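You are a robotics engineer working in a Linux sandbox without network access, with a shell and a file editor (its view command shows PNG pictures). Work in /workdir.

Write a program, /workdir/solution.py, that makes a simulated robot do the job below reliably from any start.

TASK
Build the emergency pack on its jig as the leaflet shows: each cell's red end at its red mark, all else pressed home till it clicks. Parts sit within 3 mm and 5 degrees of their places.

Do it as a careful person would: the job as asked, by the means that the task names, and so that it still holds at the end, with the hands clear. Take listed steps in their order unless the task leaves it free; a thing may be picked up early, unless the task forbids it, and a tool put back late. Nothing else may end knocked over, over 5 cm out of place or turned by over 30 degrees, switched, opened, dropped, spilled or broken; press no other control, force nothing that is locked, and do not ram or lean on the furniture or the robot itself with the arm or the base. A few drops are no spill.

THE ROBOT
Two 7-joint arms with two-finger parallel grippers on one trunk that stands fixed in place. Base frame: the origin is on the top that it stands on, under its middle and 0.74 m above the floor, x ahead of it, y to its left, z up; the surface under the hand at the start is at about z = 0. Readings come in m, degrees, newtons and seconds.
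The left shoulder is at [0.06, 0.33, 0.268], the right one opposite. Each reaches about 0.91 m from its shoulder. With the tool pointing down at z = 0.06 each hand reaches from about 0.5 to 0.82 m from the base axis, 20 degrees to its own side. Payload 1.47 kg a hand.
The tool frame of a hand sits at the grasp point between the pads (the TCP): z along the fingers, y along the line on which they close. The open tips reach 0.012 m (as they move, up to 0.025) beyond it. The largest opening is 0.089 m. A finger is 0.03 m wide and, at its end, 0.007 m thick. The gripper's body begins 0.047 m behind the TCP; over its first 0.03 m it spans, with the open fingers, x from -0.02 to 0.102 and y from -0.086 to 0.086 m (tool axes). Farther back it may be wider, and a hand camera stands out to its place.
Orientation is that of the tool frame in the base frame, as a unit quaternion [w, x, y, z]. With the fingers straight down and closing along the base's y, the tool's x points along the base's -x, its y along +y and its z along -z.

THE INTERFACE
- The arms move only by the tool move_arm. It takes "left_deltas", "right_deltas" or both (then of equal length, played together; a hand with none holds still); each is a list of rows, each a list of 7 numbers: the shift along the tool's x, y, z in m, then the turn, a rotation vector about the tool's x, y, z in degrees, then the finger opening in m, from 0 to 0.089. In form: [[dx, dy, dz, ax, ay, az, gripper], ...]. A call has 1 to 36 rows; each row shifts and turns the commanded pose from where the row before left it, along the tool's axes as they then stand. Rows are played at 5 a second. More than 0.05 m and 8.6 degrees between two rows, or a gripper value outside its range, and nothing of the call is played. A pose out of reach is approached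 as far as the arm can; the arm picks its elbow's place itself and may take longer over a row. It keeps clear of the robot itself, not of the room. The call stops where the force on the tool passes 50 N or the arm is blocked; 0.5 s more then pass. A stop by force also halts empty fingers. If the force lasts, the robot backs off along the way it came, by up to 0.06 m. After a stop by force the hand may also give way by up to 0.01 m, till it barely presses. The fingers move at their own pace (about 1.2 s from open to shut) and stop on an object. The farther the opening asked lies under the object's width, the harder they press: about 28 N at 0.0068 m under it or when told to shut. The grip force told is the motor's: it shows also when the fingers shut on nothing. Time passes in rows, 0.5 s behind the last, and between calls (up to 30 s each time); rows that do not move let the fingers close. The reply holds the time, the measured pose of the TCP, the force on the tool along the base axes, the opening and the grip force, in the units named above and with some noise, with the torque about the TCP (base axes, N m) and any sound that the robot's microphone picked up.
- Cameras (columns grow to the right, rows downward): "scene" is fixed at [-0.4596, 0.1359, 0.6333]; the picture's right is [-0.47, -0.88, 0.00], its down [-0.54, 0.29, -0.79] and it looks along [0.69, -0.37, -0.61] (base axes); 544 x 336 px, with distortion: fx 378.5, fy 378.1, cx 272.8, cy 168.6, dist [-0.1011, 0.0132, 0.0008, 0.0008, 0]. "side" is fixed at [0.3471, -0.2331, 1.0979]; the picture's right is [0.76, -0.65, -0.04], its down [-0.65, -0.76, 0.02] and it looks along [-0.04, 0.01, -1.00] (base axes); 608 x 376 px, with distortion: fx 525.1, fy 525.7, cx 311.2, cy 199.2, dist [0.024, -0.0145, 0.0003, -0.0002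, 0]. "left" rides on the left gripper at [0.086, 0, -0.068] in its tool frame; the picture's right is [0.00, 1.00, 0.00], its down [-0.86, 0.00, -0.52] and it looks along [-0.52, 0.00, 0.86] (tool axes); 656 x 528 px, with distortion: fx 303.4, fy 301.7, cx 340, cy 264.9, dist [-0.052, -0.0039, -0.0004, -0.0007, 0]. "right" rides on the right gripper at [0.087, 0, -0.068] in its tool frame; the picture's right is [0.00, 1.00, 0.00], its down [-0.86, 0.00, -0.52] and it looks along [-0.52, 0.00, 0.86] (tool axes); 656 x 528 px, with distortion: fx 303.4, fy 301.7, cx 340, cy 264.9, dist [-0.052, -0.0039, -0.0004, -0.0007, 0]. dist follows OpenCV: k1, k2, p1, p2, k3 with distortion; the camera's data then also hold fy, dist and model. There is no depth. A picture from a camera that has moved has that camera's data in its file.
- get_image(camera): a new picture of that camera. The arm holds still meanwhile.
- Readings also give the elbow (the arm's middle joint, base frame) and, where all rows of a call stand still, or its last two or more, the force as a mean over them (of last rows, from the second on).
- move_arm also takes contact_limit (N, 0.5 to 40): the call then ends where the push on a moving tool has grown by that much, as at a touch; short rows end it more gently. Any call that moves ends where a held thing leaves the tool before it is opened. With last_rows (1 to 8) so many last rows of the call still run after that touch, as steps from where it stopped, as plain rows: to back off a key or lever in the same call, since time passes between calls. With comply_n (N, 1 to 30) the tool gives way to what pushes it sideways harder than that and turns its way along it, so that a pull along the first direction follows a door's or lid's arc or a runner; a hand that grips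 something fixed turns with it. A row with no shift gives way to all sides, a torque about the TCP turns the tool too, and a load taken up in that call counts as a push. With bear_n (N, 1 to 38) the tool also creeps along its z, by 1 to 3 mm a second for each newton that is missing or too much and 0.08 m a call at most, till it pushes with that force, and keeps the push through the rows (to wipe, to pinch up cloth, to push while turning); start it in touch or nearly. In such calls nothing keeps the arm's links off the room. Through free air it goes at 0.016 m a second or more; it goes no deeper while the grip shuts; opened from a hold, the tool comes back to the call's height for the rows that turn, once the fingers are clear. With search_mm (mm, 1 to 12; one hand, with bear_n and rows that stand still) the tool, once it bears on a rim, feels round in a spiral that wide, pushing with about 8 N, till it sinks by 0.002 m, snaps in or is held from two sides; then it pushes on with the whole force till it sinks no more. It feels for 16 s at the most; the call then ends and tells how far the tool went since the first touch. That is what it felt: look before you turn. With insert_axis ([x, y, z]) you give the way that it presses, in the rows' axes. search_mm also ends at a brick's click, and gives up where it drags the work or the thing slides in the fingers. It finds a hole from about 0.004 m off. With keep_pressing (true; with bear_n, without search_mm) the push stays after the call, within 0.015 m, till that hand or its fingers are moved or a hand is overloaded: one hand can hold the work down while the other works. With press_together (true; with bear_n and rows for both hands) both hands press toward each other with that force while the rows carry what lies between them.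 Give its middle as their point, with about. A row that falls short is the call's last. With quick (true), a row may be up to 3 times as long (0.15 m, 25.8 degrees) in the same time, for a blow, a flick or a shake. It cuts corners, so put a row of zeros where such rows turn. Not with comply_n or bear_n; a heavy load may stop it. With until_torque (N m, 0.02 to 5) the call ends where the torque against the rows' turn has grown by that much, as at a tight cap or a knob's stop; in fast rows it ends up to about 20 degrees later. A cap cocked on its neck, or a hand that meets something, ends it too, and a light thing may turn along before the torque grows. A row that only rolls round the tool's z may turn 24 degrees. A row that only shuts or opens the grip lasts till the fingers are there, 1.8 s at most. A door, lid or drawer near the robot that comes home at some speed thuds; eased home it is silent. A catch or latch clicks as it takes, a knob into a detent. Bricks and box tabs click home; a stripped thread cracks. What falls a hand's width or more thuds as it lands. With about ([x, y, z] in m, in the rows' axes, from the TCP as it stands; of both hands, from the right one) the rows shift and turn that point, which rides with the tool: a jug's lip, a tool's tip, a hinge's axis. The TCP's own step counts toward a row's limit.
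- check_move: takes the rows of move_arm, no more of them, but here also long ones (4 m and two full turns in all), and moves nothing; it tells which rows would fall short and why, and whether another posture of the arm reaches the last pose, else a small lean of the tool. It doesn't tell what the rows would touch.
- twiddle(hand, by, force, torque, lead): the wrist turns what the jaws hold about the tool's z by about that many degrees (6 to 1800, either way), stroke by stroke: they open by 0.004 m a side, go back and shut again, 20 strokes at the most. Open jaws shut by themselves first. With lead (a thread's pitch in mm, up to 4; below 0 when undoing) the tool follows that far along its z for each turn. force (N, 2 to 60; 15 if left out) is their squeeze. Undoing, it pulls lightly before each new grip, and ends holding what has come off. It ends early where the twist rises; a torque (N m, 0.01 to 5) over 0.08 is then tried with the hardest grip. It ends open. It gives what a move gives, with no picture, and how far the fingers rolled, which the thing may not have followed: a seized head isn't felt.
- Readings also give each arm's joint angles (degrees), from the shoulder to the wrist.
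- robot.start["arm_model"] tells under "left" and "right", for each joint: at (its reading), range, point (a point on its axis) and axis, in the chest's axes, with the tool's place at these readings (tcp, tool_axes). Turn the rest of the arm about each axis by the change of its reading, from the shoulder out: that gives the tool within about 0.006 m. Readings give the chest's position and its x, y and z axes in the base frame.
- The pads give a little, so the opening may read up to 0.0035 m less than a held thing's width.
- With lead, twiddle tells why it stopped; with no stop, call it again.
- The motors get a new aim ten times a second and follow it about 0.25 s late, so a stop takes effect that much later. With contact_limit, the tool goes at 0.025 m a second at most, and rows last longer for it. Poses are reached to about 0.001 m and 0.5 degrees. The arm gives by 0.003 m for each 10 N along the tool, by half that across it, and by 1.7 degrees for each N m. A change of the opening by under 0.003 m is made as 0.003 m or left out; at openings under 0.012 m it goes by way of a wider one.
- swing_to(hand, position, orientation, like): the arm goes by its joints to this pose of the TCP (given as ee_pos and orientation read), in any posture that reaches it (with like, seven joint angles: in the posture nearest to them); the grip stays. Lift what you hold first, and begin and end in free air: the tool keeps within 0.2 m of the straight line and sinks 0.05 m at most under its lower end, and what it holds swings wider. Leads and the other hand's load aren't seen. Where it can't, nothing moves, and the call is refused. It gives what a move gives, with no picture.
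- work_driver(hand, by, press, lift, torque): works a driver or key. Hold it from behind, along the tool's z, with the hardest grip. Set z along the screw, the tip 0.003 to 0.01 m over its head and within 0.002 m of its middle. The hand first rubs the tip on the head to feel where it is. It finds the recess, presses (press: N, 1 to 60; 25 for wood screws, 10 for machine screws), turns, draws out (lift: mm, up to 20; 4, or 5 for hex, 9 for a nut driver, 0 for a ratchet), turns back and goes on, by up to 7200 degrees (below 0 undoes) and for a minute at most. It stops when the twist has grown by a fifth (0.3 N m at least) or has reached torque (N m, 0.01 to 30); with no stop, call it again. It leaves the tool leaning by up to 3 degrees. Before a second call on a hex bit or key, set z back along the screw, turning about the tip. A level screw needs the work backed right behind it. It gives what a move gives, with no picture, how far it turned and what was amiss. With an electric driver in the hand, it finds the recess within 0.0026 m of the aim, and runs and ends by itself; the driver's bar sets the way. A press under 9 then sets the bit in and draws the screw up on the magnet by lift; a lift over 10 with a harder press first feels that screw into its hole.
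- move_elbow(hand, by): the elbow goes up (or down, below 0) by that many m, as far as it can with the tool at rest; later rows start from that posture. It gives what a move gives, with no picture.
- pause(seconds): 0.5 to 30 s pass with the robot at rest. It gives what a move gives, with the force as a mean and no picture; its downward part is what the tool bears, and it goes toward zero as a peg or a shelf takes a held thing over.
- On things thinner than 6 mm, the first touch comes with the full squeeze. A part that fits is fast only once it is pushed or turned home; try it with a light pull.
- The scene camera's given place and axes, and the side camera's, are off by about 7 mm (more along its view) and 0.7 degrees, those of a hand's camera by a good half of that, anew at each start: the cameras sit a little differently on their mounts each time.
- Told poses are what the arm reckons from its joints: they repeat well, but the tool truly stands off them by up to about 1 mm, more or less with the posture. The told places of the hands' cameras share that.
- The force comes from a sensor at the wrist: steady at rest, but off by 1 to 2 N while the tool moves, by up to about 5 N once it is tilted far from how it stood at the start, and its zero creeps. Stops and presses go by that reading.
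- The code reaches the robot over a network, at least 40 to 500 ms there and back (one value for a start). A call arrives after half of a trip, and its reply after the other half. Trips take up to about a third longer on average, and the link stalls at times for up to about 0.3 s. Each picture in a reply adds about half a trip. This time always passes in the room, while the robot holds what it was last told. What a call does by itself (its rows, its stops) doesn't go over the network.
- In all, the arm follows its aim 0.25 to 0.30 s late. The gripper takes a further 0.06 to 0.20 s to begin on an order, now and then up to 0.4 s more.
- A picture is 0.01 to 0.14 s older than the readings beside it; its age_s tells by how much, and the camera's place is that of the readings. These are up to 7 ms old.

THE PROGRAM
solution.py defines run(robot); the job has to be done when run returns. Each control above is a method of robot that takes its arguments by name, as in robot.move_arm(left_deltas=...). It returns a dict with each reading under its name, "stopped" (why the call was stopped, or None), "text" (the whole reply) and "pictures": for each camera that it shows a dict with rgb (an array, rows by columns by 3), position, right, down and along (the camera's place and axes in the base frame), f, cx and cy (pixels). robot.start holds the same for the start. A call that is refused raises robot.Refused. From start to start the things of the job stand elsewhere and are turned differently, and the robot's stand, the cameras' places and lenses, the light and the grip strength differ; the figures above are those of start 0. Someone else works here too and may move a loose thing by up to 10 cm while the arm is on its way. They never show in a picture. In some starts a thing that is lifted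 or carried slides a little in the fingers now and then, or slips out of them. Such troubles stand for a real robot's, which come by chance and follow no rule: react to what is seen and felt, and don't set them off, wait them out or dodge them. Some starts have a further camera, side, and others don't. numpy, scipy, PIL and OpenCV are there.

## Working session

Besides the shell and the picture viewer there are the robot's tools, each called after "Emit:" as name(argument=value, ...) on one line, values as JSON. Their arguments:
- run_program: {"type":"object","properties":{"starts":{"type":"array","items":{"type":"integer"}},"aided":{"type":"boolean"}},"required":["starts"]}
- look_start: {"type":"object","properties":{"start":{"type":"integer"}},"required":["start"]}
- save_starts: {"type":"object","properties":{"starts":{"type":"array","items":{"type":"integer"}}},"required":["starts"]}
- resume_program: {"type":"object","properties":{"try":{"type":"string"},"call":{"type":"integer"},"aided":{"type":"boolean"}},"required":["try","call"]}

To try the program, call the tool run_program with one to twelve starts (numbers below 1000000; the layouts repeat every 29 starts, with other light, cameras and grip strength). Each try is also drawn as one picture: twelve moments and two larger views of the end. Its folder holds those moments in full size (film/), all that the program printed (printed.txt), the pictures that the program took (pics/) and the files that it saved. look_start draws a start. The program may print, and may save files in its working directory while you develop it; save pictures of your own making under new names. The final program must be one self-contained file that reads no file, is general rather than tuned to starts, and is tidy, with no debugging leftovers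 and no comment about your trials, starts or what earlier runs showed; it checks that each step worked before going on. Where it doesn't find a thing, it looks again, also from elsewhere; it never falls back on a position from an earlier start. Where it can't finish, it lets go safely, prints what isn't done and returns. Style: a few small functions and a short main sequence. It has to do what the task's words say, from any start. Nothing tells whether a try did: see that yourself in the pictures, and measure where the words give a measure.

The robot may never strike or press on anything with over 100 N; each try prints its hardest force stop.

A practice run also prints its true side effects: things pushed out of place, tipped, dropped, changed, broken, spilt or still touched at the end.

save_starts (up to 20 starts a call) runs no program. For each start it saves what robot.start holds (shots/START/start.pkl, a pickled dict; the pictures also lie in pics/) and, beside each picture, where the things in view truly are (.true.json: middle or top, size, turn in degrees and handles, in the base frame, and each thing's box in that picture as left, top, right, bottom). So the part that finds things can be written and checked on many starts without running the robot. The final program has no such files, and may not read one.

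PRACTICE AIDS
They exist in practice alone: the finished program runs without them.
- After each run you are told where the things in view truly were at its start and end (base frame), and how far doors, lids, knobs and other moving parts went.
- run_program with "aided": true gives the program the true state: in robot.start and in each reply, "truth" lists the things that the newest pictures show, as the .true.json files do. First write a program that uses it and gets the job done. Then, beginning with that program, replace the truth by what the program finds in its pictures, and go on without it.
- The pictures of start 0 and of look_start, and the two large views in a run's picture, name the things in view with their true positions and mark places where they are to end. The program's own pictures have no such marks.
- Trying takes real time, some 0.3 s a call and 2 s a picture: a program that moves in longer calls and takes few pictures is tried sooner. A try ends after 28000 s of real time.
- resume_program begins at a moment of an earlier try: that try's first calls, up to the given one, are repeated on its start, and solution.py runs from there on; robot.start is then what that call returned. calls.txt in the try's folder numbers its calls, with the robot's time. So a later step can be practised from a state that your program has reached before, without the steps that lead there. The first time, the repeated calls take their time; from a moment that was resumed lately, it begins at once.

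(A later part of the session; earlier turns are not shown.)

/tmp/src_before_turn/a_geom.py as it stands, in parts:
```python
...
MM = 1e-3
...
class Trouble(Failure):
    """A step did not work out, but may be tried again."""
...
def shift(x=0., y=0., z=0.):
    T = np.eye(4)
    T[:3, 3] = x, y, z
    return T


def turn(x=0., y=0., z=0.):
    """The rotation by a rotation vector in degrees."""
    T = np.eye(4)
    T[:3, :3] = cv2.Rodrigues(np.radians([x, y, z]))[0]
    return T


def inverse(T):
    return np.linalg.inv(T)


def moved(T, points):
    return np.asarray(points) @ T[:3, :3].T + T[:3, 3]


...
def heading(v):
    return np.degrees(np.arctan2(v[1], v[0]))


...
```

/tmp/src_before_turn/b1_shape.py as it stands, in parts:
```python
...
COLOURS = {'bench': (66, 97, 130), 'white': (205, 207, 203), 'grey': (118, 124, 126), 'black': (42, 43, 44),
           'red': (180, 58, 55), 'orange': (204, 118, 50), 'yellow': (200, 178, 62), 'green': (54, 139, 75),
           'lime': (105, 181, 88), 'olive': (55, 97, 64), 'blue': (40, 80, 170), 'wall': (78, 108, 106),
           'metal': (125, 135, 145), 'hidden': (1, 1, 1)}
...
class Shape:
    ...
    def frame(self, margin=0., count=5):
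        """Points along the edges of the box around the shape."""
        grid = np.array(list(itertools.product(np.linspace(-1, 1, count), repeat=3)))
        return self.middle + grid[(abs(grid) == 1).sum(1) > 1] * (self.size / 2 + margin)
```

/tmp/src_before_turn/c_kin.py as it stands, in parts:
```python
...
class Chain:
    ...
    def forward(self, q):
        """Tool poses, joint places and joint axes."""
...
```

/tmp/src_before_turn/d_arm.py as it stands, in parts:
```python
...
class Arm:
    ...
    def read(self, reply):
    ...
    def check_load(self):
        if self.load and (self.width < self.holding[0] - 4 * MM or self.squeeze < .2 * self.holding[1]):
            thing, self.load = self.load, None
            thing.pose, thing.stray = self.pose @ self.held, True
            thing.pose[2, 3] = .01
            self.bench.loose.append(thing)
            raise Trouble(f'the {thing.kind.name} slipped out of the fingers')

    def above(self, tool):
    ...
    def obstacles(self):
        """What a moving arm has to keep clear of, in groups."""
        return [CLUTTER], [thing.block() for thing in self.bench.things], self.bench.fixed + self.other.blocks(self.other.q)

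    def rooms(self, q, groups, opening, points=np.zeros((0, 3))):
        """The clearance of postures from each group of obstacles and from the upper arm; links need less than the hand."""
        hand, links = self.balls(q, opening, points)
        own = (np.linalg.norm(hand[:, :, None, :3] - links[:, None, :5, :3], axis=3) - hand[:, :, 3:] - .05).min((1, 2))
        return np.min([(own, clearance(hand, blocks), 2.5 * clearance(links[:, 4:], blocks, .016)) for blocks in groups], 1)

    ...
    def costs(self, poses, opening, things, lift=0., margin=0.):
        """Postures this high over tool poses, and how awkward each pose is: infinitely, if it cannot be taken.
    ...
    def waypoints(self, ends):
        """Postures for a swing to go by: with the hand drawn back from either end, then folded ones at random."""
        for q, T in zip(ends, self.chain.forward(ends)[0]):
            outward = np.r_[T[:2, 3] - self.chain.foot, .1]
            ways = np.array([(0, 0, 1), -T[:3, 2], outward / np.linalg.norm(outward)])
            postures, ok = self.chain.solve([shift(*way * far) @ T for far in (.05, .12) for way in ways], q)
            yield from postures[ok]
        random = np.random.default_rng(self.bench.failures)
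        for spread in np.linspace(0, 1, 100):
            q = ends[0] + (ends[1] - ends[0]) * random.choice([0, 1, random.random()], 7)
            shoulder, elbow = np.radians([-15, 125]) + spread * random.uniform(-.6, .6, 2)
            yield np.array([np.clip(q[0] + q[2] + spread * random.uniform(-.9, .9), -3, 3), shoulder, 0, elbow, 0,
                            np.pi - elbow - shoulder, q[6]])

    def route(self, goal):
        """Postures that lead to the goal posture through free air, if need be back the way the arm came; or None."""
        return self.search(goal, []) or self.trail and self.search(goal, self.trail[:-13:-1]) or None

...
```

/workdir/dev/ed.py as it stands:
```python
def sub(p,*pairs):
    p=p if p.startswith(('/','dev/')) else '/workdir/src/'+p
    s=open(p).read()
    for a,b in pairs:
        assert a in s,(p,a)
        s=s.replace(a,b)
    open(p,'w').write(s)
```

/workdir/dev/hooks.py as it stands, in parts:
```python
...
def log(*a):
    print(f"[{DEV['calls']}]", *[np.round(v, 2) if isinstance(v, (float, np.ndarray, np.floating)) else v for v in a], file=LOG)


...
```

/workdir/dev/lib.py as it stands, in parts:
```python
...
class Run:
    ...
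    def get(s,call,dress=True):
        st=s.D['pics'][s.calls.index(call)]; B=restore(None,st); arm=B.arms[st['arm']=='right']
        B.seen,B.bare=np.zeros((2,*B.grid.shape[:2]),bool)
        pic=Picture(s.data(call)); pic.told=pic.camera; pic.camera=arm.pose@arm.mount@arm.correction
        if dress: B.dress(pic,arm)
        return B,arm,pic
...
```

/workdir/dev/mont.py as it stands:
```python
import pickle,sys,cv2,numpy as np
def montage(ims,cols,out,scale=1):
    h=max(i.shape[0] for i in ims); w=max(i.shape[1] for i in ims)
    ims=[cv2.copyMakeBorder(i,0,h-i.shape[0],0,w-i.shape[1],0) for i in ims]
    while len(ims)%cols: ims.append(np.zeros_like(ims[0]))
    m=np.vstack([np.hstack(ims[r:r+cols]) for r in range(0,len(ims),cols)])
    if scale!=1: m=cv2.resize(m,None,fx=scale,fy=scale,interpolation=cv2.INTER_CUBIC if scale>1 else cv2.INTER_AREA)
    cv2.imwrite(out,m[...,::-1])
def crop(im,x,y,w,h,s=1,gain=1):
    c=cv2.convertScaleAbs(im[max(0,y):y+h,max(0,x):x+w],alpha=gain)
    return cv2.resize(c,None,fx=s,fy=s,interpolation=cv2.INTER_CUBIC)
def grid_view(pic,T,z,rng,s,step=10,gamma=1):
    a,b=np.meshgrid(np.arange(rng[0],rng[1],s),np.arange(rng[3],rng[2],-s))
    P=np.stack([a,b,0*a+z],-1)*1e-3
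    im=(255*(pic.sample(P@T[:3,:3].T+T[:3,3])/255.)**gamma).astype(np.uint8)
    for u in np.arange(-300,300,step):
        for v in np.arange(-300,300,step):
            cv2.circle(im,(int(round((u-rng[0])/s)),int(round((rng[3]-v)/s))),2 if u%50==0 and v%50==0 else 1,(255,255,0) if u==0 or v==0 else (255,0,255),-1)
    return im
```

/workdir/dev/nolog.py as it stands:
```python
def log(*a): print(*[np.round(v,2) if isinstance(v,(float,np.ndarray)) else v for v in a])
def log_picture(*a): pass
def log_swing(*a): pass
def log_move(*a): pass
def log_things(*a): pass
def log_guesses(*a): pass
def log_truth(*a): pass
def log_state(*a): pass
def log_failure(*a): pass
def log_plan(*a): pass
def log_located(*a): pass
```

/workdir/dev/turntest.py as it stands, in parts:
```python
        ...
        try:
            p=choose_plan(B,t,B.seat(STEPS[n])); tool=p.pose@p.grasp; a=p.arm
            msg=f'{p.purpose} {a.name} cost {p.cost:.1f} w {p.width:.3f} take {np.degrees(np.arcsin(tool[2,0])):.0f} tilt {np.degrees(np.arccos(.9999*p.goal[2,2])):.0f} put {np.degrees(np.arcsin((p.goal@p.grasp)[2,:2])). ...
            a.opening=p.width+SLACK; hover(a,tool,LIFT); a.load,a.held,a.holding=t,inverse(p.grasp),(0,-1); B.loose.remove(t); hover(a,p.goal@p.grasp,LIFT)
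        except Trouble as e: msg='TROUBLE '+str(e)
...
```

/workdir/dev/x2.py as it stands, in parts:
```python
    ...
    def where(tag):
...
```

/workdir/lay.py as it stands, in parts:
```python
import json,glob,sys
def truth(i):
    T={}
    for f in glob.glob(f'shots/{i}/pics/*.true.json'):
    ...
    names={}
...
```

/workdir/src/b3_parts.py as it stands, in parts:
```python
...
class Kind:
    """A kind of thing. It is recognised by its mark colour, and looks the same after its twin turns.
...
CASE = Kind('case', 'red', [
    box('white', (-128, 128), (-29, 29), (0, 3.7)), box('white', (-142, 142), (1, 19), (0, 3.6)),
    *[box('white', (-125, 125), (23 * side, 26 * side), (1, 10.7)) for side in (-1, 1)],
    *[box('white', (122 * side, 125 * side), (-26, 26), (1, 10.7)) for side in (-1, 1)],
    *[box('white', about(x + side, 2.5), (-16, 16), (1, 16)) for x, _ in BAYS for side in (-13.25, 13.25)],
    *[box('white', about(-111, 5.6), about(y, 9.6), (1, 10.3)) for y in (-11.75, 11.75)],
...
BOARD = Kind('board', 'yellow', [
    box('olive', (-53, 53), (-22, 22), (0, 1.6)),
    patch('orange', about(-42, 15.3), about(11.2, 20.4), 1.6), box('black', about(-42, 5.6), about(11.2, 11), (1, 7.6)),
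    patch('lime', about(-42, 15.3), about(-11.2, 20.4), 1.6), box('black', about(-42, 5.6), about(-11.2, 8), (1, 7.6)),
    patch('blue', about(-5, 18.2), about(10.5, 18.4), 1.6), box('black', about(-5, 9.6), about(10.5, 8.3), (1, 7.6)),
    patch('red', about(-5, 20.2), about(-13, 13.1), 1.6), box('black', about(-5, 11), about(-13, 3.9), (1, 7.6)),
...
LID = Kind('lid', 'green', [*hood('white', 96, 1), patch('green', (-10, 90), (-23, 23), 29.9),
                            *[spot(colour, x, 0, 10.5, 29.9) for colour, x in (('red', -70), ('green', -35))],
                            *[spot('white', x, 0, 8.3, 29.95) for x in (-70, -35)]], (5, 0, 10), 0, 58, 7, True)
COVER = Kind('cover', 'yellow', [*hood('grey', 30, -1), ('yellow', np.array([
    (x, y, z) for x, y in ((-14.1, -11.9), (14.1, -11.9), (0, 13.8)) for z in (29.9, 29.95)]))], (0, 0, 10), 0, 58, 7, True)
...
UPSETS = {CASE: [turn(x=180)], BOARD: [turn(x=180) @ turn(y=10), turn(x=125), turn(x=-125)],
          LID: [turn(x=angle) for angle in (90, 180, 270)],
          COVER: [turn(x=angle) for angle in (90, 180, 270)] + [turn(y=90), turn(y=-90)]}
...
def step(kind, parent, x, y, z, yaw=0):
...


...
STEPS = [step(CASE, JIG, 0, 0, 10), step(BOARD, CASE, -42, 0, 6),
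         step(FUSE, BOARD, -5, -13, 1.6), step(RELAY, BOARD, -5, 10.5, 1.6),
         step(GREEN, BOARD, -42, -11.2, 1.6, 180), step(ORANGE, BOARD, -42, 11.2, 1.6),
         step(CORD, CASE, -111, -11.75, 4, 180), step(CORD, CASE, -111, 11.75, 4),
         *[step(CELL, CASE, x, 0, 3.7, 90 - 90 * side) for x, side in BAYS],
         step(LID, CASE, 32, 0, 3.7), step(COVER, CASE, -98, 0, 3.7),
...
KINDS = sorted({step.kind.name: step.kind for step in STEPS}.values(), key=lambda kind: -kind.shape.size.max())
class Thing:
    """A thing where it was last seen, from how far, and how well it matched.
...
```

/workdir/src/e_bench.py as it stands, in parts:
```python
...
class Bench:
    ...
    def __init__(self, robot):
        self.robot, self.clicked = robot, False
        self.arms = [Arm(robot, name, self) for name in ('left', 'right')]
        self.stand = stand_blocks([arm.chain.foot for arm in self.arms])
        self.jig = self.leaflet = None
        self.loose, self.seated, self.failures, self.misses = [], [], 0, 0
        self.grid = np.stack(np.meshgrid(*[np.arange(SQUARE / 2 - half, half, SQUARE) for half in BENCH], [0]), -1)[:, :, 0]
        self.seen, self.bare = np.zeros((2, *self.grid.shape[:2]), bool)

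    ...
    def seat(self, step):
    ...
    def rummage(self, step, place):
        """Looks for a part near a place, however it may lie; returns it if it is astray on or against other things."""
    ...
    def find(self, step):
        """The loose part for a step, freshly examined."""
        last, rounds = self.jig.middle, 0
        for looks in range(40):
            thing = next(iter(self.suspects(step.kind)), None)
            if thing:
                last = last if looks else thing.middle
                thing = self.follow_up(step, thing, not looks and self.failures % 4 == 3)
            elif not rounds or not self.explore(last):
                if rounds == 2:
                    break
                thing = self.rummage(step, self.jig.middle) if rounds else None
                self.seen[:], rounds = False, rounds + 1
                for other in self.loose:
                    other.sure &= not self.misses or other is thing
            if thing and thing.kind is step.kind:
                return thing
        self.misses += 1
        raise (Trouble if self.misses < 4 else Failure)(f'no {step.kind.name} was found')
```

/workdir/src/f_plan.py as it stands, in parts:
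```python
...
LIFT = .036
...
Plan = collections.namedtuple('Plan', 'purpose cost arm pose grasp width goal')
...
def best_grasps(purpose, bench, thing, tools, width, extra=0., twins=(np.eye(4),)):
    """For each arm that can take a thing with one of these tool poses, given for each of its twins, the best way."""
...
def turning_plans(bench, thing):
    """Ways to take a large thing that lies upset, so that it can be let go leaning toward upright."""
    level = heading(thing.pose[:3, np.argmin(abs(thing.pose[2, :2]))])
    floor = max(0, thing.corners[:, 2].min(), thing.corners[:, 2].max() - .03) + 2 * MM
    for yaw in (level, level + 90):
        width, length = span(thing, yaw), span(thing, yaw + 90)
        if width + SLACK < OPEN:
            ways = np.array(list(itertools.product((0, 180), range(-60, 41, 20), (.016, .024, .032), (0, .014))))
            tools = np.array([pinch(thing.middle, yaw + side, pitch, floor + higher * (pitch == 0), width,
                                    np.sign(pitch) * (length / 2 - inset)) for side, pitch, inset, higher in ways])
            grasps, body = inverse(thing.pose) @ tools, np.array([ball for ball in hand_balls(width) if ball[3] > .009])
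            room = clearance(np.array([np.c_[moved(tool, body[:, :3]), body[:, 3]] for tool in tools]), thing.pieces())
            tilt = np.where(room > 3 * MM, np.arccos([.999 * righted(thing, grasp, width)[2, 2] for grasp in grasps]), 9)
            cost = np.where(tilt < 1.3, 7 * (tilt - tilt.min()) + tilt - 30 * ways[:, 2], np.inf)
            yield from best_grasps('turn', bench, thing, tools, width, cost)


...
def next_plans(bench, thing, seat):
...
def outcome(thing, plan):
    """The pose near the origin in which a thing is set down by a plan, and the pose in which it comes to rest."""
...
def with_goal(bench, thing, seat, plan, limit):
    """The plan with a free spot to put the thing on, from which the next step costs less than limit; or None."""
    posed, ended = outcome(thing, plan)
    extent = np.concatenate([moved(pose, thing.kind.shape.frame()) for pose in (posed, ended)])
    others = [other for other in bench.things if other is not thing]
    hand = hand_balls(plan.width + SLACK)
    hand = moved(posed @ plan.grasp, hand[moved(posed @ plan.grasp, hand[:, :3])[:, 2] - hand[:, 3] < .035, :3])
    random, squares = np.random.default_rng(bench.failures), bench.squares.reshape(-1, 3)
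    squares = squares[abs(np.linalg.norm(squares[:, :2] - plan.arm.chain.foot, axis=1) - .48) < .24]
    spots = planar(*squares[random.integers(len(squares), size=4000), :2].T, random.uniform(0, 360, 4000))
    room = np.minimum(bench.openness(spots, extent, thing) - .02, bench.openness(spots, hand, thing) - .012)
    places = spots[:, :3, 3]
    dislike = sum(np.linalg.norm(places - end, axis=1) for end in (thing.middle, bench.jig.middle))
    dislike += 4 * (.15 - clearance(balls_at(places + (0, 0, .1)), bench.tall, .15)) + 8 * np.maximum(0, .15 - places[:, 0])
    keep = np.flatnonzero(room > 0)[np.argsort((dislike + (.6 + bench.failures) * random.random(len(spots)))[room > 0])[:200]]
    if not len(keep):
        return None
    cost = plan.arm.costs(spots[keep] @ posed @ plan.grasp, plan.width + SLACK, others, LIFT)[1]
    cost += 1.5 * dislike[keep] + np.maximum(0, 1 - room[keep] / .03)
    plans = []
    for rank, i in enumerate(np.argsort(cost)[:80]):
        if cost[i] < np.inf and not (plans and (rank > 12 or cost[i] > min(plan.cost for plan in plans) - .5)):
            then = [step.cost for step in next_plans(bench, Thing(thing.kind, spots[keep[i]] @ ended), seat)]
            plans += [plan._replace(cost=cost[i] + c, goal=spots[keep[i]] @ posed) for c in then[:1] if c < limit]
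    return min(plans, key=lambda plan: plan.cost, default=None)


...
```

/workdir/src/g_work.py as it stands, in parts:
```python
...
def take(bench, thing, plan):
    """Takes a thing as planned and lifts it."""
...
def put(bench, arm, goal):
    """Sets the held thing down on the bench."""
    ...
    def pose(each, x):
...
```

```bash
cd /workdir; ./r <<'E'
from ed import *
sub('f_plan.py',('''    hand = moved(posed @ plan.grasp, hand[moved(posed @ plan.grasp, hand[:, :3])[:, 2] - hand[:, 3] < .035, :3])
''','''    hand = moved(posed @ plan.grasp, hand[:, :3]) - hand[:, 3:] * (0, 0, 1)
    hand = hand[hand[:, 2] < hand[:, 2].min() + .03]
'''),
('''            cost = np.where(tilt < 1.3, 7 * (tilt - tilt.min()) + tilt - 30 * ways[:, 2], np.inf)
            yield from best_grasps('turn', bench, thing, tools, width, cost)
''','''            cost = 7 * np.maximum(tilt, .5) + abs(ways[:, 1:]) @ (1 / 40, -50, 0)
            yield from best_grasps('turn', bench, thing, tools, width, np.where(tilt < 1.3, cost - cost.min() + tilt, np.inf))
'''))
sub('e_bench.py',('''        self.loose, self.seated, self.failures, self.misses = [], [], 0, 0
''','''        self.loose, self.seated, self.falls, self.failures, self.misses = [], [], {}, 0, 0
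'''),
('''                thing = self.rummage(step, self.jig.middle) if rounds else None
''','''                place = self.jig.middle if self.misses % 2 else self.falls.get(step.kind, self.jig.middle)
                thing = self.rummage(step, place) if rounds else None
'''))
sub('d_arm.py',('''            self.bench.loose.append(thing)
''','''            self.bench.loose.append(thing)
            self.bench.falls[thing.kind] = thing.middle
'''))
E
sed -n '/^def dump/,/^def log_picture/p' dev/hooks.py; grep -a "STATE" runs/045_start190/log.txt runs/045_start185/log.txt | grep -a "case\|board\|lid\|cover"
```

```text
def dump(bench, grids=True):
    return dict(jig=pack(bench.jig), leaflet=pack(bench.leaflet), loose=[pack(t) for t in bench.loose], seated=[pack(t) for t in bench.seated],
                seen=bench.seen.copy() if grids else None, bare=bench.bare.copy() if grids else None, failures=bench.failures, clicked=bench.clicked,
                arms=[dict({k: getattr(a, k) for k in ('opening', 'held', 'rest', 'correction', 'errors', 'mount', 'q', 'pose', 'aim', 'width', 'chain_data', 'holding')}, trail=a.trail[-12:], refused=list(a.refused), load=pack(a.load)) for a in bench.arms])


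def restore(robot, s):
    bench = object.__new__(globals().get('_Bench', Bench))
    bench.robot, bench.arms = robot, []
    for name, d in zip(('left', 'right'), s['arms']):
        a = Arm.__new__(Arm); a.__dict__.update(d); a.robot, a.name, a.bench, a.load = robot, name, bench, unpack(d['load'])
        a.aim = d.get('aim', a.pose); a.errors = d.get('errors', np.zeros(7)); a.trail = list(d.get('trail', [])); a.refused = list(d.get('refused', [])); a.holding = d.get('holding', a.width); a.squeeze = 28; a.stops = 0; a.chain = Chain(*a.chain_data); bench.arms.append(a)
    bench.stand = stand_blocks([arm.chain.foot for arm in bench.arms])
    bench.grid = np.stack(np.meshgrid(*[np.arange(SQUARE / 2 - half, half, SQUARE) for half in BENCH], [0]), -1)[:, :, 0]
    bench.jig, bench.leaflet, bench.failures, bench.seen, bench.bare = unpack(s['jig']), unpack(s['leaflet']), s['failures'], s['seen'], s['bare']
    bench.misses, bench.clicked = 0, s.get('clicked', False)
    bench.loose, bench.seated = [unpack(p) for p in s['loose']], [unpack(p) for p in s['seated']]
    return bench


def log_picture(arm, picture):
runs/045_start190/log.txt:[64] STATE 0 case t 113.4 cpu 19.0
runs/045_start190/log.txt:[95] STATE 1 board t 166.3 cpu 21.33
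runs/045_start185/log.txt:[38] STATE 0 case t 70.6 cpu 13.02
runs/045_start185/log.txt:[60] STATE 1 board t 105.6 cpu 15.41
runs/045_start185/log.txt:[553] STATE 11 lid t 996.0 cpu 89.96
runs/045_start185/log.txt:[579] STATE 12 cover t 1044.9 cpu 92.1
```

```bash
cd /workdir; sed -i 's/    bench.misses, bench.clicked = 0, s.get/    bench.falls = {}\n    bench.misses, bench.clicked = 0, s.get/' dev/hooks.py; python3 dev/build.py maxfail=6 stop=2 resume=045_start190:95; sed -n 93,98p runs/045_start190/calls.txt
```

```text
2265 lines
93 163.0 s move_arm
94 164.4 s move_arm
95 166.3 s move_arm
96 167.6 s move_arm
97 169.0 s move_arm
98 171.3 s swing_to
```

Emit:
resume_program(try="045_start190", call=95, aided=true)

```text
start 190: the program ran to its end; ended at 298 s after 72 calls; force stops 0; side effects: none; picture: runs/046_start190/film.png
truly, at the start (base frame, m): white pack case middle [0.125, 0.076, 0.008], turned -83.0 degrees; charger board middle [0.366, 0.278, 0.01], turned 69.0 degrees; yellow cell middle [0.254, -0.232, 0.015], turned -87.0 degrees; yellow cell middle [0.256, -0.28, 0.015], turned -87.0 degrees; yellow cell middle [0.258, -0.328, 0.015], turned -87.0 degrees; blue relay middle [0.233, 0.224, 0.009], turned 18.0 degrees; red fuse middle [0.235, 0.316, 0.006], turned 41.0 degrees; orange mains terminal middle [0.228, 0.174, 0.007], turned -127.0 degrees; green lamp terminal middle [0.212, 0.001, 0.007], turned 57.0 degrees; cord grip middle [0.435, 0.032, 0.006], turned 169.0 degrees; cord grip middle [0.192, 0.12, 0.006], turned 40.0 degrees; long pack lid middle [0.488, -0.343, 0.015], turned -146.0 degrees; grey terminal cover middle [0.205, -0.132, 0.015], turned -103.0 degrees; red test button middle [0.499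, -0.219, 0.007], turned -103.0 degrees; green charge lens middle [0.171, -0.335, 0.007], turned 10.0 degrees; emergency pack leaflet middle [0.63, 0.033, 0.133], turned -86.0 degrees
truly, at the end (base frame, m): white pack case middle [0.353, -0.016, 0.018], turned -87.0 degrees; charger board middle [0.351, 0.025, 0.026], turned -87.0 degrees; yellow cell middle [0.254, -0.232, 0.015], turned -87.0 degrees; yellow cell middle [0.256, -0.28, 0.015], turned -87.0 degrees; yellow cell middle [0.258, -0.328, 0.015], turned -87.0 degrees; blue relay middle [0.233, 0.224, 0.009], turned 18.0 degrees; red fuse middle [0.235, 0.316, 0.006], turned 41.0 degrees; orange mains terminal middle [0.228, 0.174, 0.007], turned -127.0 degrees; green lamp terminal middle [0.212, 0.001, 0.007], turned 57.0 degrees; cord grip middle [0.435, 0.032, 0.006], turned 169.0 degrees; cord grip middle [0.192, 0.12, 0.006], turned 40.0 degrees; long pack lid middle [0.488, -0.343, 0.015], turned -146.0 degrees; grey terminal cover middle [0.205, -0.132, 0.015], turned -103.0 degrees; red test button middle [0.499, -0.219, 0.007], turned -103.0 degrees; green charge lens middle [0.171, -0.335, 0.007], turned 10.0 degrees; emergency pack leaflet middle [0.63, 0.033, 0.133], turned -86.0 degrees
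Trying again: the board slipped out of the fingers.
Trying again: the board slipped out of the fingers.
calls 167 t 298.4 cpu 25
```

```bash
cd /workdir; d=$(ls -d runs/* | tail -1); echo $d; grep -av "stray\|things" $d/log.txt | cut -c1-170 | head -70
```

```text
runs/046_start190
[95] STATE 1 board t 0.0 cpu 0.45
[96]     l 1 [  0.1  -0.  -14. ] {'contact_limit': 15} z 99.2 e [-0.3 -0.6  0.4] F [0.1 0.3 0.1] w 63.7 0.0 
[97]     l 1 [0. 0. 0.]  z 99.5 e [-0.1 -0.8  0.1] F [0.2 0.  0.4] w 88.3 0.0 
[99] plan board seat left 0.0 at [365.62 278.22   9.4 ] pitch -0.0 
[100]     l 1 [0. 0. 0.]  z 75.33 e [ 0.1 -0.4  0.2] F [-0.4 -0.6  1.2] w 31.5 0.1 
[103] over board [0.24 0.12] 0.77 0.81
[104]     l 1 [-0.62  0.16 11.8 ]  z 56.9 e [-0.4 -0.4 -0.2] F [0.1 0.  0.6] w 31.5 0.0 
[104] truth charger board [ 0.37 -0.46  0.6 ] yaw 69.0 68.52 tilt 0
[105]     l 7 [ 0.  0. 24.] {'contact_limit': 6} z 32.6 e [-0.2  0.1  0.1] F [0.4 0.  0.5] w 31.5 0.0 
[106]     l 1 [0. 0. 0.]  z 32.6 e [-0.3  0.2  0.1] F [0.3 0.  0.7] w 20.0 28.3 
[107]     l 3 [ -0.  -0. -36.]  z 68.9 e [-0.6 -0.3 -0.2] F [ 0.3 -0.1  0.2] w 20.0 28.1 
[109] SWING left [-23.55 -10.58   7.6    8.02  -0.14   3.01  42.79] stopped (left hand): the held thing left the tool; the commanded pose is now the measured one
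[109] FAILURE 1 the board slipped out of the fingers
[110]     l 1 [0. 0. 0.]  z 100.95 e [-0.5 -1.1 -0.4] F [ 0.3 -0.2  0.7] w 88.8 0.0 
[116] located board [376.07 170.96   9.08] from seat [-143.98   31.4   -16.32] [-0.47  0.04 78.56] 1.36 False
[116] truth charger board [-0.07  0.04  0.92] yaw -9.0 -8.62 tilt 0
[122] located board [375.97 170.99   9.1 ] from seat [-144.08   31.33  -16.3 ] [-0.07  0.22 78.5 ] 1.34 False
[122] truth charger board [0.03 0.01 0.9 ] yaw -9.0 -8.67 tilt 0
[122] plan board seat left 2.48 at [375.97 170.99   9.1 ] pitch 11.8 
[123]     l 1 [0. 0. 0.]  z 102.43 e [ 0.2  0.3 -0.1] F [-0.3 -0.3  0.6] w 32.0 0.1 
[126] over board [0.3  0.08] 0.69 0.74
[127]     l 1 [-2.39  0.73 11.54]  z 58.68 e [0.2 0.1 0.1] F [0.2 0.2 0.8] w 32.0 0.1 
[127] truth charger board [-0.23 -0.12  0.9 ] yaw -9.0 -8.59 tilt 0
[128]     l 7 [-4.91 -0.   23.49] {'contact_limit': 6} z 35.07 e [ 0.2 -0.1 -0.3] F [-0.1  0.9  1.8] w 32.0 0.1 
[129]     l 1 [0. 0. 0.]  z 35.07 e [ 0.2 -0.4 -0.3] F [0.6 1.4 0.6] w 20.0 27.6 
[130]     l 3 [  7.36   0.   -35.24]  z 71.08 e [ 0.7 -0.5 -0.2] F [0.4 0.3 0.3] w 20.0 28.4 
[132] SWING left [-14.77 -12.73   2.12   8.4  -16.91   2.68  54.38] stopped (left hand): the held thing left the tool; the commanded pose is now the measured one
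[132] FAILURE 2 the board slipped out of the fingers
[133]     l 1 [0. 0. 0.]  z 110.46 e [-0.4 -2.9 -0.4] F [0.5 0.3 0.5] w 88.3 0.1 
[139] located board [383.89 133.29  21.83] from seat [-106.05   35.66   -3.4 ] [-10.23   4.    39.95] 1.28 False
[139] truth charger board [ 0.11 -0.29  0.17] yaw -48.0 -47.61 tilt 11
[139] plan board seat left 0.98 at [383.89 133.29  21.83] pitch -7.09 
[140]     l 1 [0. 0. 0.]  z 112.68 e [ 0.3 -0.3 -0.1] F [1.1 0.4 0.1] w 32.4 0.1 
[142] over board [0.06 0.04] 0.71 0.74
[143]     l 1 [ 1.98  1.41 11.73]  z 65.5 e [ 0.   0.3 -0.1] F [0.  0.3 0.3] w 32.4 0.1 
[143] truth charger board [ 0.08 -0.24  0.17] yaw -48.0 -47.65 tilt 11
[144]     l 6 [ 2.99  0.   23.81] {'contact_limit': 6} z 41.2 e [-0.1  0.7  0.5] F [0.3 0.2 0.2] w 32.4 0.0 
[145]     l 1 [0. 0. 0.]  z 41.4 e [-0.6 -0.   0.3] F [0.1 0.2 0.3] w 20.0 28.0 
[146]     l 3 [ -4.49   0.   -35.72]  z 77.09 e [ 0.1 -0.3  0.1] F [ 0.2 -0.1  0. ] w 20.0 28.0 
[149] hold [-1.   -0.15  0.21] [0.   0.   0.42] 0.51
[149] parent [-0.24  0.01 -0.74  0.    0.11  0.03  0.    0.    0.    0.    0.    0.  ] 1.0
[150]     l 1 [1.75 1.13 0.2 ]  z 75.61 e [0.  0.3 0.3] F [0.3 0.1 0.3] w 20.0 27.7 
[151]     l 5 [ 0.06  0.04 18.5 ] {'contact_limit': 5} z 57.2 e [-0.3 -0.   0.2] F [0.1 0.1 0.3] w 20.0 27.9 
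[151] aim [-0.29 -0.07 -9.32] [-0.09  0.11  0.09]
[152]     l 12 [ 0.03  0.03 11.5 ] {'contact_limit': 3} z 48.41 e [-0.3 -0.1 -2.5] F [0.3 0.1 0.3] w 20.0 28.1 stopped in row 12 (left hand): touch
[152] touch [-0.26 -0.14 -0.52]
[153]     l 8 [0.  0.  0.4] {'bear_n': 18} z 47.8 e [ 1.1 -1.   0.2] F [-1.5  2.5 18.6] w 20.0 27.9 
[153] home [ 0.81 -1.18  0.08] [0.06 0.44 0.26]
[154]     l 8 [-0.   0.   0.4] {'bear_n': 2} z 48.61 e [-1.4  1.8 -1.2] F [ 1.9 -1.8  2.4] w 20.0 27.5 
[155] hold [ 0.07  0.03 -0.45] [ 0.    0.   -0.27] 0.64
[155] engaged [-0.69  0.35  1.35]
[156]     l 1 [0. 0. 0.]  z 46.71 e [-1.7  0.3  1.9] F [0.3 0.1 0.6] w 29.9 0.1 
[157]     l 1 [ 3.08 -2.14 -2.13]  z 49.4 e [ 0.8  0.4 -0.6] F [0.  0.2 0.3] w 29.9 0.0 
[158]     l 3 [  0.17   0.   -36.  ]  z 85.31 e [ 0.4  0.7 -0.5] F [0.4 0.4 0.4] w 29.9 0.0 
[159]     l 1 [0. 0. 0.]  z 85.41 e [ 0.5  0.5 -0.6] F [0.1 0.3 0.3] w 0.0 22.7 
[161]     l 5 [ 0.91  1.07 16.21] {'contact_limit': 5} z 68.21 e [ 0.3 -0.  -0.4] F [0.5 0.1 0.3] w 0.0 22.6 
[162]     l 14 [ 0.  -0.  13.5] {'contact_limit': 3} z 59.2 e [ 0.3  0.  -4.9] F [0.5 0.2 0.4] w 0.0 22.7 stopped in row 11 (left hand): touch
[162] top touch [ 0.34  0.   -0.93]
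[163]     l 8 [0.  0.  0.4] {'bear_n': 11} z 59.0 e [ 1.  -1.  -0.2] F [-0.1  0.5 11.2] w 0.0 21.7 
[164]     l 8 [-0.   0.   0.4] {'bear_n': 20} z 59.0 e [-0.   0.1 -0.4] F [ 0.2  0.4 19.1] w 0.0 22.0 
[164] top height 0.73
[165]     l 8 [-0.   0.   0.4] {'bear_n': 2} z 59.0 e [-3.1  2.5 -0.4] F [ 1.5 -0.9  3. ] w 0.0 22.1 
[166]     l 3 [ -0.14  -0.   -36.  ]  z 94.51 e [-1.   0.6  0.5] F [0.2 0.2 0.3] w 0.0 22.8 
[167]     l 1 [0. 0. 0.]  z 94.31 e [-0.9  0.4  0.7] F [0.3 0.2 0.4] w 32.0 0.1 
[167] STATE 2 fuse t 298.4 cpu 25.22
[167] END t 298.4 cpu 25.22
```

```bash
cd /workdir; cat > dev/x_upset.py <<'E'
PENDING = {CASE: [0], BOARD: [0, 1], LID: [1, 0], COVER: [1, 0, 3]}
_choose_plan, _seating_plans = choose_plan, seating_plans


def seating_plans(bench, thing, seat):
    return _seating_plans(bench, thing, seat) if thing.kind in KINDS else [Plan('seat', 0, None, None, None, 0, None)]


def choose_plan(bench, thing, seat):
    kind = thing.kind
    if thing.upright and PENDING.get(kind):
        U = UPSETS[kind][PENDING[kind][0]]
        names = list(COLOURS)
        fake = Kind(kind.name, names[kind.mark], [(names[c], moved(U, h.points) / MM) for c, h in zip(kind.shape.colours, kind.shape.hulls)])
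        UPSETS[fake] = []
        other = Thing(fake, thing.pose @ inverse(U))
        bench.loose.remove(thing); bench.loose.append(other)
        plans = [with_goal(bench, other, seat, p, np.inf) for p in next_plans(bench, other, seat)[:2]]
        plans = [p for p in plans if p]
        if plans:
            plan = plans[0]
            log('UPSET', kind.name, PENDING[kind].pop(0), np.degrees(np.arccos(.999 * plan.goal[2, 2])))
            take(bench, other, plan); put(bench, plan.arm, plan.goal)
            bench.loose.remove(other); thing.pose, thing.stray = other.pose @ U, True; bench.loose.append(thing)
            bench.failures = -1
            raise Trouble('upset for practice')
        log('NO UPSET', kind.name, PENDING[kind].pop(0))
        bench.loose.remove(other); bench.loose.append(thing)
    return _choose_plan(bench, thing, seat)
E
python3 dev/build.py maxfail=5 stop=2 resume=045_start185:38 extra=dev/x_upset.py
```

```text
2296 lines
```

Emit:
resume_program(try="045_start185", call=38, aided=true)

```text
start 185: the program ran to its end; ended at 1402 s after 481 calls; force stops 0; side effects: none; picture: runs/047_start185/film.png
truly, at the start (base frame, m): white pack case middle [0.299, -0.188, 0.008], turned -39.0 degrees; charger board middle [-0.017, -0.14, 0.01], turned 74.0 degrees; yellow cell middle [0.449, -0.331, 0.015], turned -41.0 degrees; yellow cell middle [0.485, -0.363, 0.015], turned -41.0 degrees; yellow cell middle [0.522, -0.394, 0.015], turned -41.0 degrees; blue relay middle [0.137, -0.154, 0.009], turned -5.0 degrees; red fuse middle [0.258, 0.124, 0.006], turned -109.0 degrees; orange mains terminal middle [0.391, -0.01, 0.007], turned 46.0 degrees; green lamp terminal middle [0.219, -0.234, 0.007],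 turned 126.0 degrees; cord grip middle [0.478, -0.053, 0.006], turned -143.0 degrees; cord grip middle [0.114, -0.227, 0.006], turned -49.0 degrees; long pack lid middle [0.707, -0.327, 0.015], turned 51.0 degrees; grey terminal cover middle [0.52, -0.529, 0.015], turned -168.0 degrees; red test button middle [0.558, -0.086, 0.007], turned 85.0 degrees; green charge lens middle [0.589, -0.309, 0.007], turned -83.0 degrees; emergency pack leaflet middle [0.587, 0.066, 0.133], turned -43.0 degrees
truly, at the end (base frame, m): white pack case middle [0.3, -0.188, 0.008], turned -39.0 degrees; charger board middle [-0.017, -0.14, 0.01], turned 74.0 degrees; yellow cell middle [0.449, -0.331, 0.015], turned -41.0 degrees; yellow cell middle [0.485, -0.363, 0.015], turned -41.0 degrees; yellow cell middle [0.522, -0.394, 0.015], turned -41.0 degrees; blue relay middle [0.137, -0.154, 0.009], turned -5.0 degrees; red fuse middle [0.258, 0.124, 0.006], turned -109.0 degrees; orange mains terminal middle [0.391, -0.01, 0.007], turned 46.0 degrees; green lamp terminal middle [0.219, -0.234, 0.007], turned 126.0 degrees; cord grip middle [0.478, -0.053, 0.006], turned -143.0 degrees; cord grip middle [0.114, -0.227, 0.006], turned -49.0 degrees; long pack lid middle [0.707, -0.327, 0.015], turned 51.0 degrees; grey terminal cover middle [0.52, -0.529, 0.015], turned -168.0 degrees; red test button middle [0.558, -0.086, 0.007], turned 85.0 degrees; green charge lens middle [0.589, -0.309, 0.007], turned -83.0 degrees
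Trying again: the right arm has no free way.
Trying again: no case was found.
Trying again: no case was found.
Trying again: no case was found.
Stopped: no case was found. Not fitted: case, board, fuse, relay, green terminal, orange terminal, cord grip, cord grip, cell, cell, cell, lid, cover, lens, button
calls 519 t 1402.4 cpu 566
```

```bash
cd /workdir; cat > dev/brief.sh <<'E'
d=${1:+runs/$1}; d=${d:-$(ls -d runs/* | tail -1)}; echo $d; grep -a "STATE\|UPSET\|FAIL\| plan \|located\|truth\|over \|REFUSED\|SWING\|Error" $d/log.txt | cut -c1-${W:-150}
E
chmod +x dev/brief.sh; dev/brief.sh
```

```text
runs/047_start185
[38] STATE 0 case t 0.0 cpu 0.34
[40] UPSET case 0 60.03
[44] over case [0.53 0.04] 0.73 0.87
[45] truth white pack case [ 0.69 -0.    0.  ] yaw -39.0 -39.01 tilt 0
[48] FAILURE 1 the right arm has no free way
[110] located None
[185] FAILURE 2 no case was found
[241] located None
[287] FAILURE 3 no case was found
[350] located None
[400] FAILURE 4 no case was found
[457] located None
```

```bash
cd /workdir; ./r <<'E'
from ed import *
sub('d_arm.py',('for far in (.05, .12) for way in ways], q)','for far in (.05, .12, .25) for way in ways], q)'))
sub('e_bench.py',('''                for other in self.loose:
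                    other.sure &= not self.misses or other is thing
''',''),
('''        self.misses += 1
''','''        self.misses += 1
        for thing in self.loose:  # the part may have been taken for another
            thing.sure, thing.distance = False, 1.
'''))
s=open('/workdir/dev/turntest.py').read()
s=s.replace("            p=choose_plan(B,t,B.seat(STEPS[n]));","            p=choose_plan(B,t,B.seat(STEPS[n]))\n            if p.purpose=='move': t.pose=p.goal; print('moved',end=' '); p=choose_plan(B,t,B.seat(STEPS[n]))\n           ")
open('/workdir/dev/turntest.py','w').write(s)
E
OMP_NUM_THREADS=1 timeout 550 python3 dev/turntest.py 11 3 > /tmp/t1 & OMP_NUM_THREADS=1 timeout 550 python3 dev/turntest.py 9 20 >/tmp/t2; wait; cat /tmp/t1 /tmp/t2 | sed 's/grasp.*\]//'
```

```text
moved 11 case 0 turn left cost 3.2 w 0.058 take 60 tilt 40 put [-80.  -0.] z 0.167  5s
moved 11 board 0 turn right cost 2.6 w 0.044 take -40 tilt 50 put [80.  0.] z 0.066  5s
moved 11 board 1 turn left cost 2.0 w 0.033 take 60 tilt 49 put [-0. 68.] z 0.056  5s
moved 11 board 2 turn left cost 1.9 w 0.033 take 60 tilt 49 put [ -0. -68.] z 0.056  6s
11 lid 0 turn right cost 2.1 w 0.030 take -0 tilt 30 put [ -0. -60.] z 0.047  2s
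11 lid 1 turn right cost 1.9 w 0.058 take 60 tilt 40 put [-80.  -0.] z 0.124  1s
11 lid 2 turn right cost 1.9 w 0.030 take -0 tilt 30 put [-0. 60.] z 0.047  1s
11 cover 0 turn right cost 2.0 w 0.060 take -0 tilt 22 put [68.  0.] z 0.033  2s
11 cover 1 turn right cost 1.7 w 0.058 take -40 tilt 60 put [80.  0.] z 0.051  1s
11 cover 2 turn right cost 2.1 w 0.060 take -0 tilt 22 put [68.  0.] z 0.038  1s
11 cover 3 turn right cost 2.0 w 0.058 take -0 tilt 18 put [72. -0.] z 0.035  1s
11 cover 4 turn right cost 2.0 w 0.058 take -0 tilt 18 put [72.  0.] z 0.035  1s
3 case 0 turn left cost 4.1 w 0.058 take 60 tilt 40 put [-80.  -0.] z 0.167  5s
moved 3 board 0 turn left cost 2.8 w 0.044 take -40 tilt 50 put [80. -0.] z 0.066  4s
3 board 1 turn left cost 1.6 w 0.033 take 20 tilt 64 put [-0. 60.] z 0.049  1s
3 board 2 turn left cost 1.7 w 0.033 take 20 tilt 64 put [ -0. -60.] z 0.049  1s
3 lid 0 turn left cost 2.2 w 0.030 take -0 tilt 30 put [-0. 60.] z 0.047  2s
3 lid 1 turn left cost 2.1 w 0.058 take 60 tilt 40 put [-80.  -0.] z 0.124  3s
3 lid 2 turn left cost 2.0 w 0.030 take -0 tilt 30 put [ -0. -60.] z 0.047  2s
3 cover 0 turn left cost 1.7 w 0.030 take 20 tilt 30 put [-0. 60.] z 0.046  1s
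3 cover 1 turn right cost 2.3 w 0.058 take -40 tilt 60 put [80. -0.] z 0.051  1s
3 cover 2 turn left cost 1.8 w 0.030 take 20 tilt 30 put [ -0. -60.] z 0.046  2s
3 cover 3 turn left cost 1.9 w 0.058 take 20 tilt 30 put [80.  0.] z 0.050  3s
3 cover 4 turn right cost 1.6 w 0.058 take -40 tilt 18 put [32. -0.] z 0.029  1s
9 case 0 turn right cost 2.8 w 0.058 take 60 tilt 40 put [-80.  -0.] z 0.167  3s
moved 9 board 0 turn left cost 2.0 w 0.044 take -40 tilt 50 put [80.  0.] z 0.066  4s
9 board 1 turn left cost 1.8 w 0.033 take -40 tilt 53 put [ -0. -68.] z 0.053  2s
9 board 2 turn left cost 1.8 w 0.033 take -40 tilt 53 put [-0. 68.] z 0.053  1s
9 lid 0 turn right cost 1.7 w 0.030 take -40 tilt 18 put [ -0. -72.] z 0.063  2s
9 lid 1 turn right cost 1.9 w 0.058 take 60 tilt 40 put [-80.   0.] z 0.124  2s
9 lid 2 turn right cost 2.0 w 0.030 take -40 tilt 18 put [-0. 72.] z 0.063  2s
9 cover 0 turn right cost 1.6 w 0.030 take 40 tilt 30 put [-0. 60.] z 0.049  1s
9 cover 1 turn right cost 2.3 w 0.058 take -40 tilt 60 put [80.  0.] z 0.051  1s
9 cover 2 turn right cost 1.7 w 0.030 take 40 tilt 30 put [ -0. -60.] z 0.049  2s
9 cover 3 turn right cost 1.6 w 0.030 take 40 tilt 30 put [-0. 60.] z 0.049  2s
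9 cover 4 turn right cost 1.6 w 0.058 take -40 tilt 18 put [32.  0.] z 0.029  1s
moved 20 case 0 TROUBLE the left arm has no free way 24s
moved 20 board 0 turn right cost 2.7 w 0.044 take -40 tilt 50 put [80.  0.] z 0.066  5s
20 board 1 turn left cost 1.8 w 0.033 take -40 tilt 53 put [ -0. -68.] z 0.053  1s
20 board 2 turn left cost 1.7 w 0.033 take -40 tilt 53 put [-0. 68.] z 0.053  0sTraceback (most recent call last):
  File "/workdir/dev/turntest.py", line 8, in <module>
    t=next(t for t in B.loose if t.kind is st.kind); B.loose.remove(t); B.bare|=B.footprint(t); B.seated.append(Thing(st.kind,B.seat(st)))
StopIteration
```

```bash
cd /workdir; sed -i 's/            take(bench, other, plan); put(bench, plan.arm, plan.goal)/            try:\n                take(bench, other, plan); put(bench, plan.arm, plan.goal)\n            except Trouble as e:\n                log("UPSET FAILED", e); clear_hands(bench)/' dev/x_upset.py; python3 dev/build.py maxfail=2 stop=2 resume=045_start185:38 extra=dev/x_upset.py
```

```text
2299 lines
```

Emit:
resume_program(try="045_start185", call=38, aided=true)

```text
start 185: the program ran to its end; ended at 146 s after 42 calls; force stops 0; side effects: ep case is still touched; picture: runs/048_start185/film.png
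truly, at the start (base frame, m): white pack case middle [0.299, -0.188, 0.008], turned -39.0 degrees; charger board middle [-0.017, -0.14, 0.01], turned 74.0 degrees; yellow cell middle [0.449, -0.331, 0.015], turned -41.0 degrees; yellow cell middle [0.485, -0.363, 0.015], turned -41.0 degrees; yellow cell middle [0.522, -0.394, 0.015], turned -41.0 degrees; blue relay middle [0.137, -0.154, 0.009], turned -5.0 degrees; red fuse middle [0.258, 0.124, 0.006], turned -109.0 degrees; orange mains terminal middle [0.391, -0.01, 0.007], turned 46.0 degrees; green lamp terminal middle [0.219, -0.234, 0.007], turned 126.0 degrees; cord grip middle [0.478, -0.053, 0.006], turned -143.0 degrees; cord grip middle [0.114, -0.227, 0.006], turned -49.0 degrees; long pack lid middle [0.707, -0.327, 0.015], turned 51.0 degrees; grey terminal cover middle [0.52, -0.529, 0.015], turned -168.0 degrees; red test button middle [0.558, -0.086, 0.007], turned 85.0 degrees; green charge lens middle [0.589, -0.309, 0.007], turned -83.0 degrees; emergency pack leaflet middle [0.587, 0.066, 0.133], turned -43.0 degrees
truly, at the end (base frame, m): white pack case middle [0.353, -0.404, 0.043], turned 91.0 degrees; charger board middle [-0.017, -0.14, 0.01], turned 74.0 degrees; yellow cell middle [0.449, -0.331, 0.015], turned -41.0 degrees; yellow cell middle [0.485, -0.363, 0.015], turned -41.0 degrees; yellow cell middle [0.522, -0.394, 0.015], turned -41.0 degrees; blue relay middle [0.137, -0.154, 0.009], turned -5.0 degrees; red fuse middle [0.258, 0.124, 0.006], turned -109.0 degrees; orange mains terminal middle [0.391, -0.01, 0.007], turned 46.0 degrees; green lamp terminal middle [0.219, -0.234, 0.007], turned 126.0 degrees; cord grip middle [0.478, -0.053, 0.006], turned -143.0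 degrees; cord grip middle [0.114, -0.227, 0.006], turned -49.0 degrees; long pack lid middle [0.707, -0.327, 0.015], turned 51.0 degrees; grey terminal cover middle [0.52, -0.529, 0.015], turned -168.0 degrees; red test button middle [0.558, -0.086, 0.007], turned 85.0 degrees; green charge lens middle [0.589, -0.309, 0.007], turned -83.0 degrees; emergency pack leaflet middle [0.587, 0.066, 0.133], turned -43.0 degrees
Trying again: upset for practice.
Trying again: the left arm has no free way.
calls 80 t 145.5 cpu 20
```

```bash
cd /workdir; dev/brief.sh
```

```text
runs/048_start185
[38] STATE 0 case t 0.0 cpu 0.33
[40] UPSET case 0 60.03
[44] over case [0.53 0.04] 0.74 0.85
[45] truth white pack case [ 0.72 -0.    0.  ] yaw -39.0 -39.01 tilt 0
[56] FAILURE 1 upset for practice
[63] located case [ 353.74 -403.44    5.25] from seat [ 185.61 -227.07    3.24] [ -72.31 -164.66   -4.93] 1.65 False
[63] truth white pack case [ 0.26 -0.56  1.75] yaw 92.0 91.63 tilt 179
[69] located case [ 353.64 -403.71    5.79] from seat [ 185.95 -227.11    3.78] [ -71.89 -163.87   -1.51] 1.4 False
[69] truth white pack case [ 0.36 -0.29  1.21] yaw 92.0 91.65 tilt 179
[69] plan case turn left 2.87 at [ 353.64 -403.71    5.79] pitch 60.0 [309.65 279.58  88.81]
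[76] over case [0.96 0.02] 0.88 0.98
[77] truth white pack case [0.41 0.68 1.21] yaw 92.0 91.67 tilt 179
[80] FAILURE 2 the left arm has no free way
```

```bash
cd /workdir; grep -a "^\[7[0-9]\]\|^\[80\]" runs/048_start185/log.txt | cut -c1-160; ./r <<'E'
from lib import *
R=Run(48,185)
B,arm,pic=R.get(76)
t=[t for t in B.loose if t.kind is CASE][0]
p=[p for p in next_plans(B,t,B.seat(STEPS[0])) if p.arm is arm][0]
posed,ended=outcome(t,p)
goal=shift(.30965,.27958)@turn(z=88.81-heading(posed[:,0]))@shift(-posed[0,3],-posed[1,3])@posed
arm.opening=0
arm.q=arm.costs([t.pose@p.grasp],0,[],LIFT,-1)[0][0]; g=arm.costs([goal@p.grasp],0,[],LIFT,-1)[0][0]
print(np.degrees(arm.q).round(),np.degrees(g).round(),(goal@p.grasp).round(2))
arm.load,arm.held=t,inverse(p.grasp); B.loose.remove(t)
pts=moved(arm.held,CASE.shape.frame(count=7)); G=arm.obstacles()
print(arm.rooms(np.array([arm.q,g]),G,0,pts).round(3))
W=np.array(list(arm.waypoints(np.array([arm.q,g])))); r=arm.rooms(W,G,0,pts).min(0); print(len(W),r[:18].round(3),(r[18:]>.025).mean(), arm.chain.forward(W[18:])[0][:,2,3].round(2)[::5])
print(arm.route(g))
E
```

```text
[72]     l 1 [0. 0. 0.]  z 512.57 e [ 0.  -0.5  0.1] F [ 0.2  0.1 -0.1] w 70.0 0.0 
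[76] over case [0.96 0.02] 0.88 0.98
[77]     l 1 [-9.89 -0.13  6.95]  z 48.75 e [-0.2 -0.6  0.2] F [-2.1  0.8 -1.4] w 70.0 0.1 
[77] truth white pack case [0.41 0.68 1.21] yaw 92.0 91.67 tilt 179
[78]     l 6 [-20.78   0.    12.  ] {'contact_limit': 6} z 24.77 e [-0.3 -0.6  0.1] F [-2.3  1.1 -1.5] w 70.0 0.1 
[79]     l 1 [0. 0. 0.]  z 24.67 e [-0.3 -0.4  0.3] F [-2.2  1.2 -1.4] w 58.0 27.3 
[80]     l 3 [ 31.18  -0.   -18.  ]  z 60.44 e [-0.4  0.2  0.5] F [-2.2  1.3 -2.1] w 58.0 27.3 
[80] FAILURE 2 the left arm has no free way
[80] END t 145.5 cpu 20.31
[ 31.  54.  23. 108. -48. -33.   1.] [-51.  11.  -0. 134.  39. 108.  22.] [[ 0.    1.   -0.02  0.31]
 [ 0.17 -0.02 -0.98  0.39]
 [-0.98  0.   -0.17  0.16]
 [ 0.    0.    0.    1.  ]]
[[ 0.005  0.011]
 [ 0.032  0.04 ]
 [ 0.04  -0.342]]
117 [ 0.04   0.03   0.013  0.04   0.04   0.023  0.04   0.026 -0.333 -0.436 -0.426 -0.321 -0.568 -0.545 -0.3   -0.806 -0.767 -0.221] 0.0707070707070707 [0.27 0.27 0.27 0.26 0.23 0.33 0.24 0.15 0.24 0.26 0.21 0.23 0.3  0.26 0.36 0.2  0.4  0.29 0.02 0.05]
[array([ 0.267827  ,  0.5805902 ,  0.58881213,  1.96469211, -0.92600541, -0.09057854,  0.25400563]), array([-0.7197573 , -0.77916954,  0.        ,  1.96311015,  0.        ,  1.95765204,  0.02440584]), array([-0.90456451,  0.07089616, -0.00703212,  2.32025478,  0.70048218,  1.99577715,  0.46213662]), array([-0.89607271,  0.18500277, -0.00182987,  2.34092972,  0.68029711,  1.88619412,  0.3773715 ])]
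```

```bash
cd /workdir; grep -A4 "def log_plan" dev/hooks.py | cut -c1-330; ./r <<'E'
from lib import *
R=Run(48,185)
B,arm,pic=R.get(76)
t=[t for t in B.loose if t.kind is CASE][0]
p=[p for p in next_plans(B,t,B.seat(STEPS[0])) if p.arm is arm][0]
posed,ended=outcome(t,p)
goal=shift(.30965,.27958)@turn(z=268.81-heading(posed[:,0]))@shift(-posed[0,3],-posed[1,3])@posed
arm.opening=0
arm.q=arm.costs([t.pose@p.grasp],0,[],LIFT,-1)[0][0]
arm.load,arm.held=t,inverse(p.grasp); B.loose.remove(t)
pts=moved(arm.held,CASE.shape.frame(count=7)); G=arm.obstacles()
for yaw in range(0,360,30):
    goal=shift(.30965,.27958)@turn(z=yaw)@shift(-posed[0,3],-posed[1,3])@posed
    g,c=arm.costs([goal@p.grasp],0,[],LIFT,-1); g=g[0]
    if c[0]<9:
        t0=time.time(); r=arm.route(g); print(yaw,c.round(1),np.degrees(g).round(),arm.rooms(np.array([g]),G,0,pts).round(3).ravel(),r and len(r),round(time.time()-t0))
E
```

```text
def log_plan(bench, thing, plan):
    log('plan', thing.kind.name, plan.purpose, plan.arm.name, plan.cost, 'at', thing.middle * 1e3, 'pitch', np.degrees(np.arcsin((plan.pose @ plan.grasp)[2, 0])), '' if plan.goal is None else plan.goal[:3, 3] * 1e3)


def log_failure(bench, trouble):
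30 [0.5] [105. -19.   1. 167. -44. 103. -22.] [0.011 0.04  0.04 ] None 11
60 [0.] [ 80.   5.   0. 141. -41. 106. -22.] [0.011 0.04  0.04 ] 4 6
90 [0.] [ 60.  23.  -0. 116. -33. 116. -21.] [0.011 0.04  0.04 ] None 10
```

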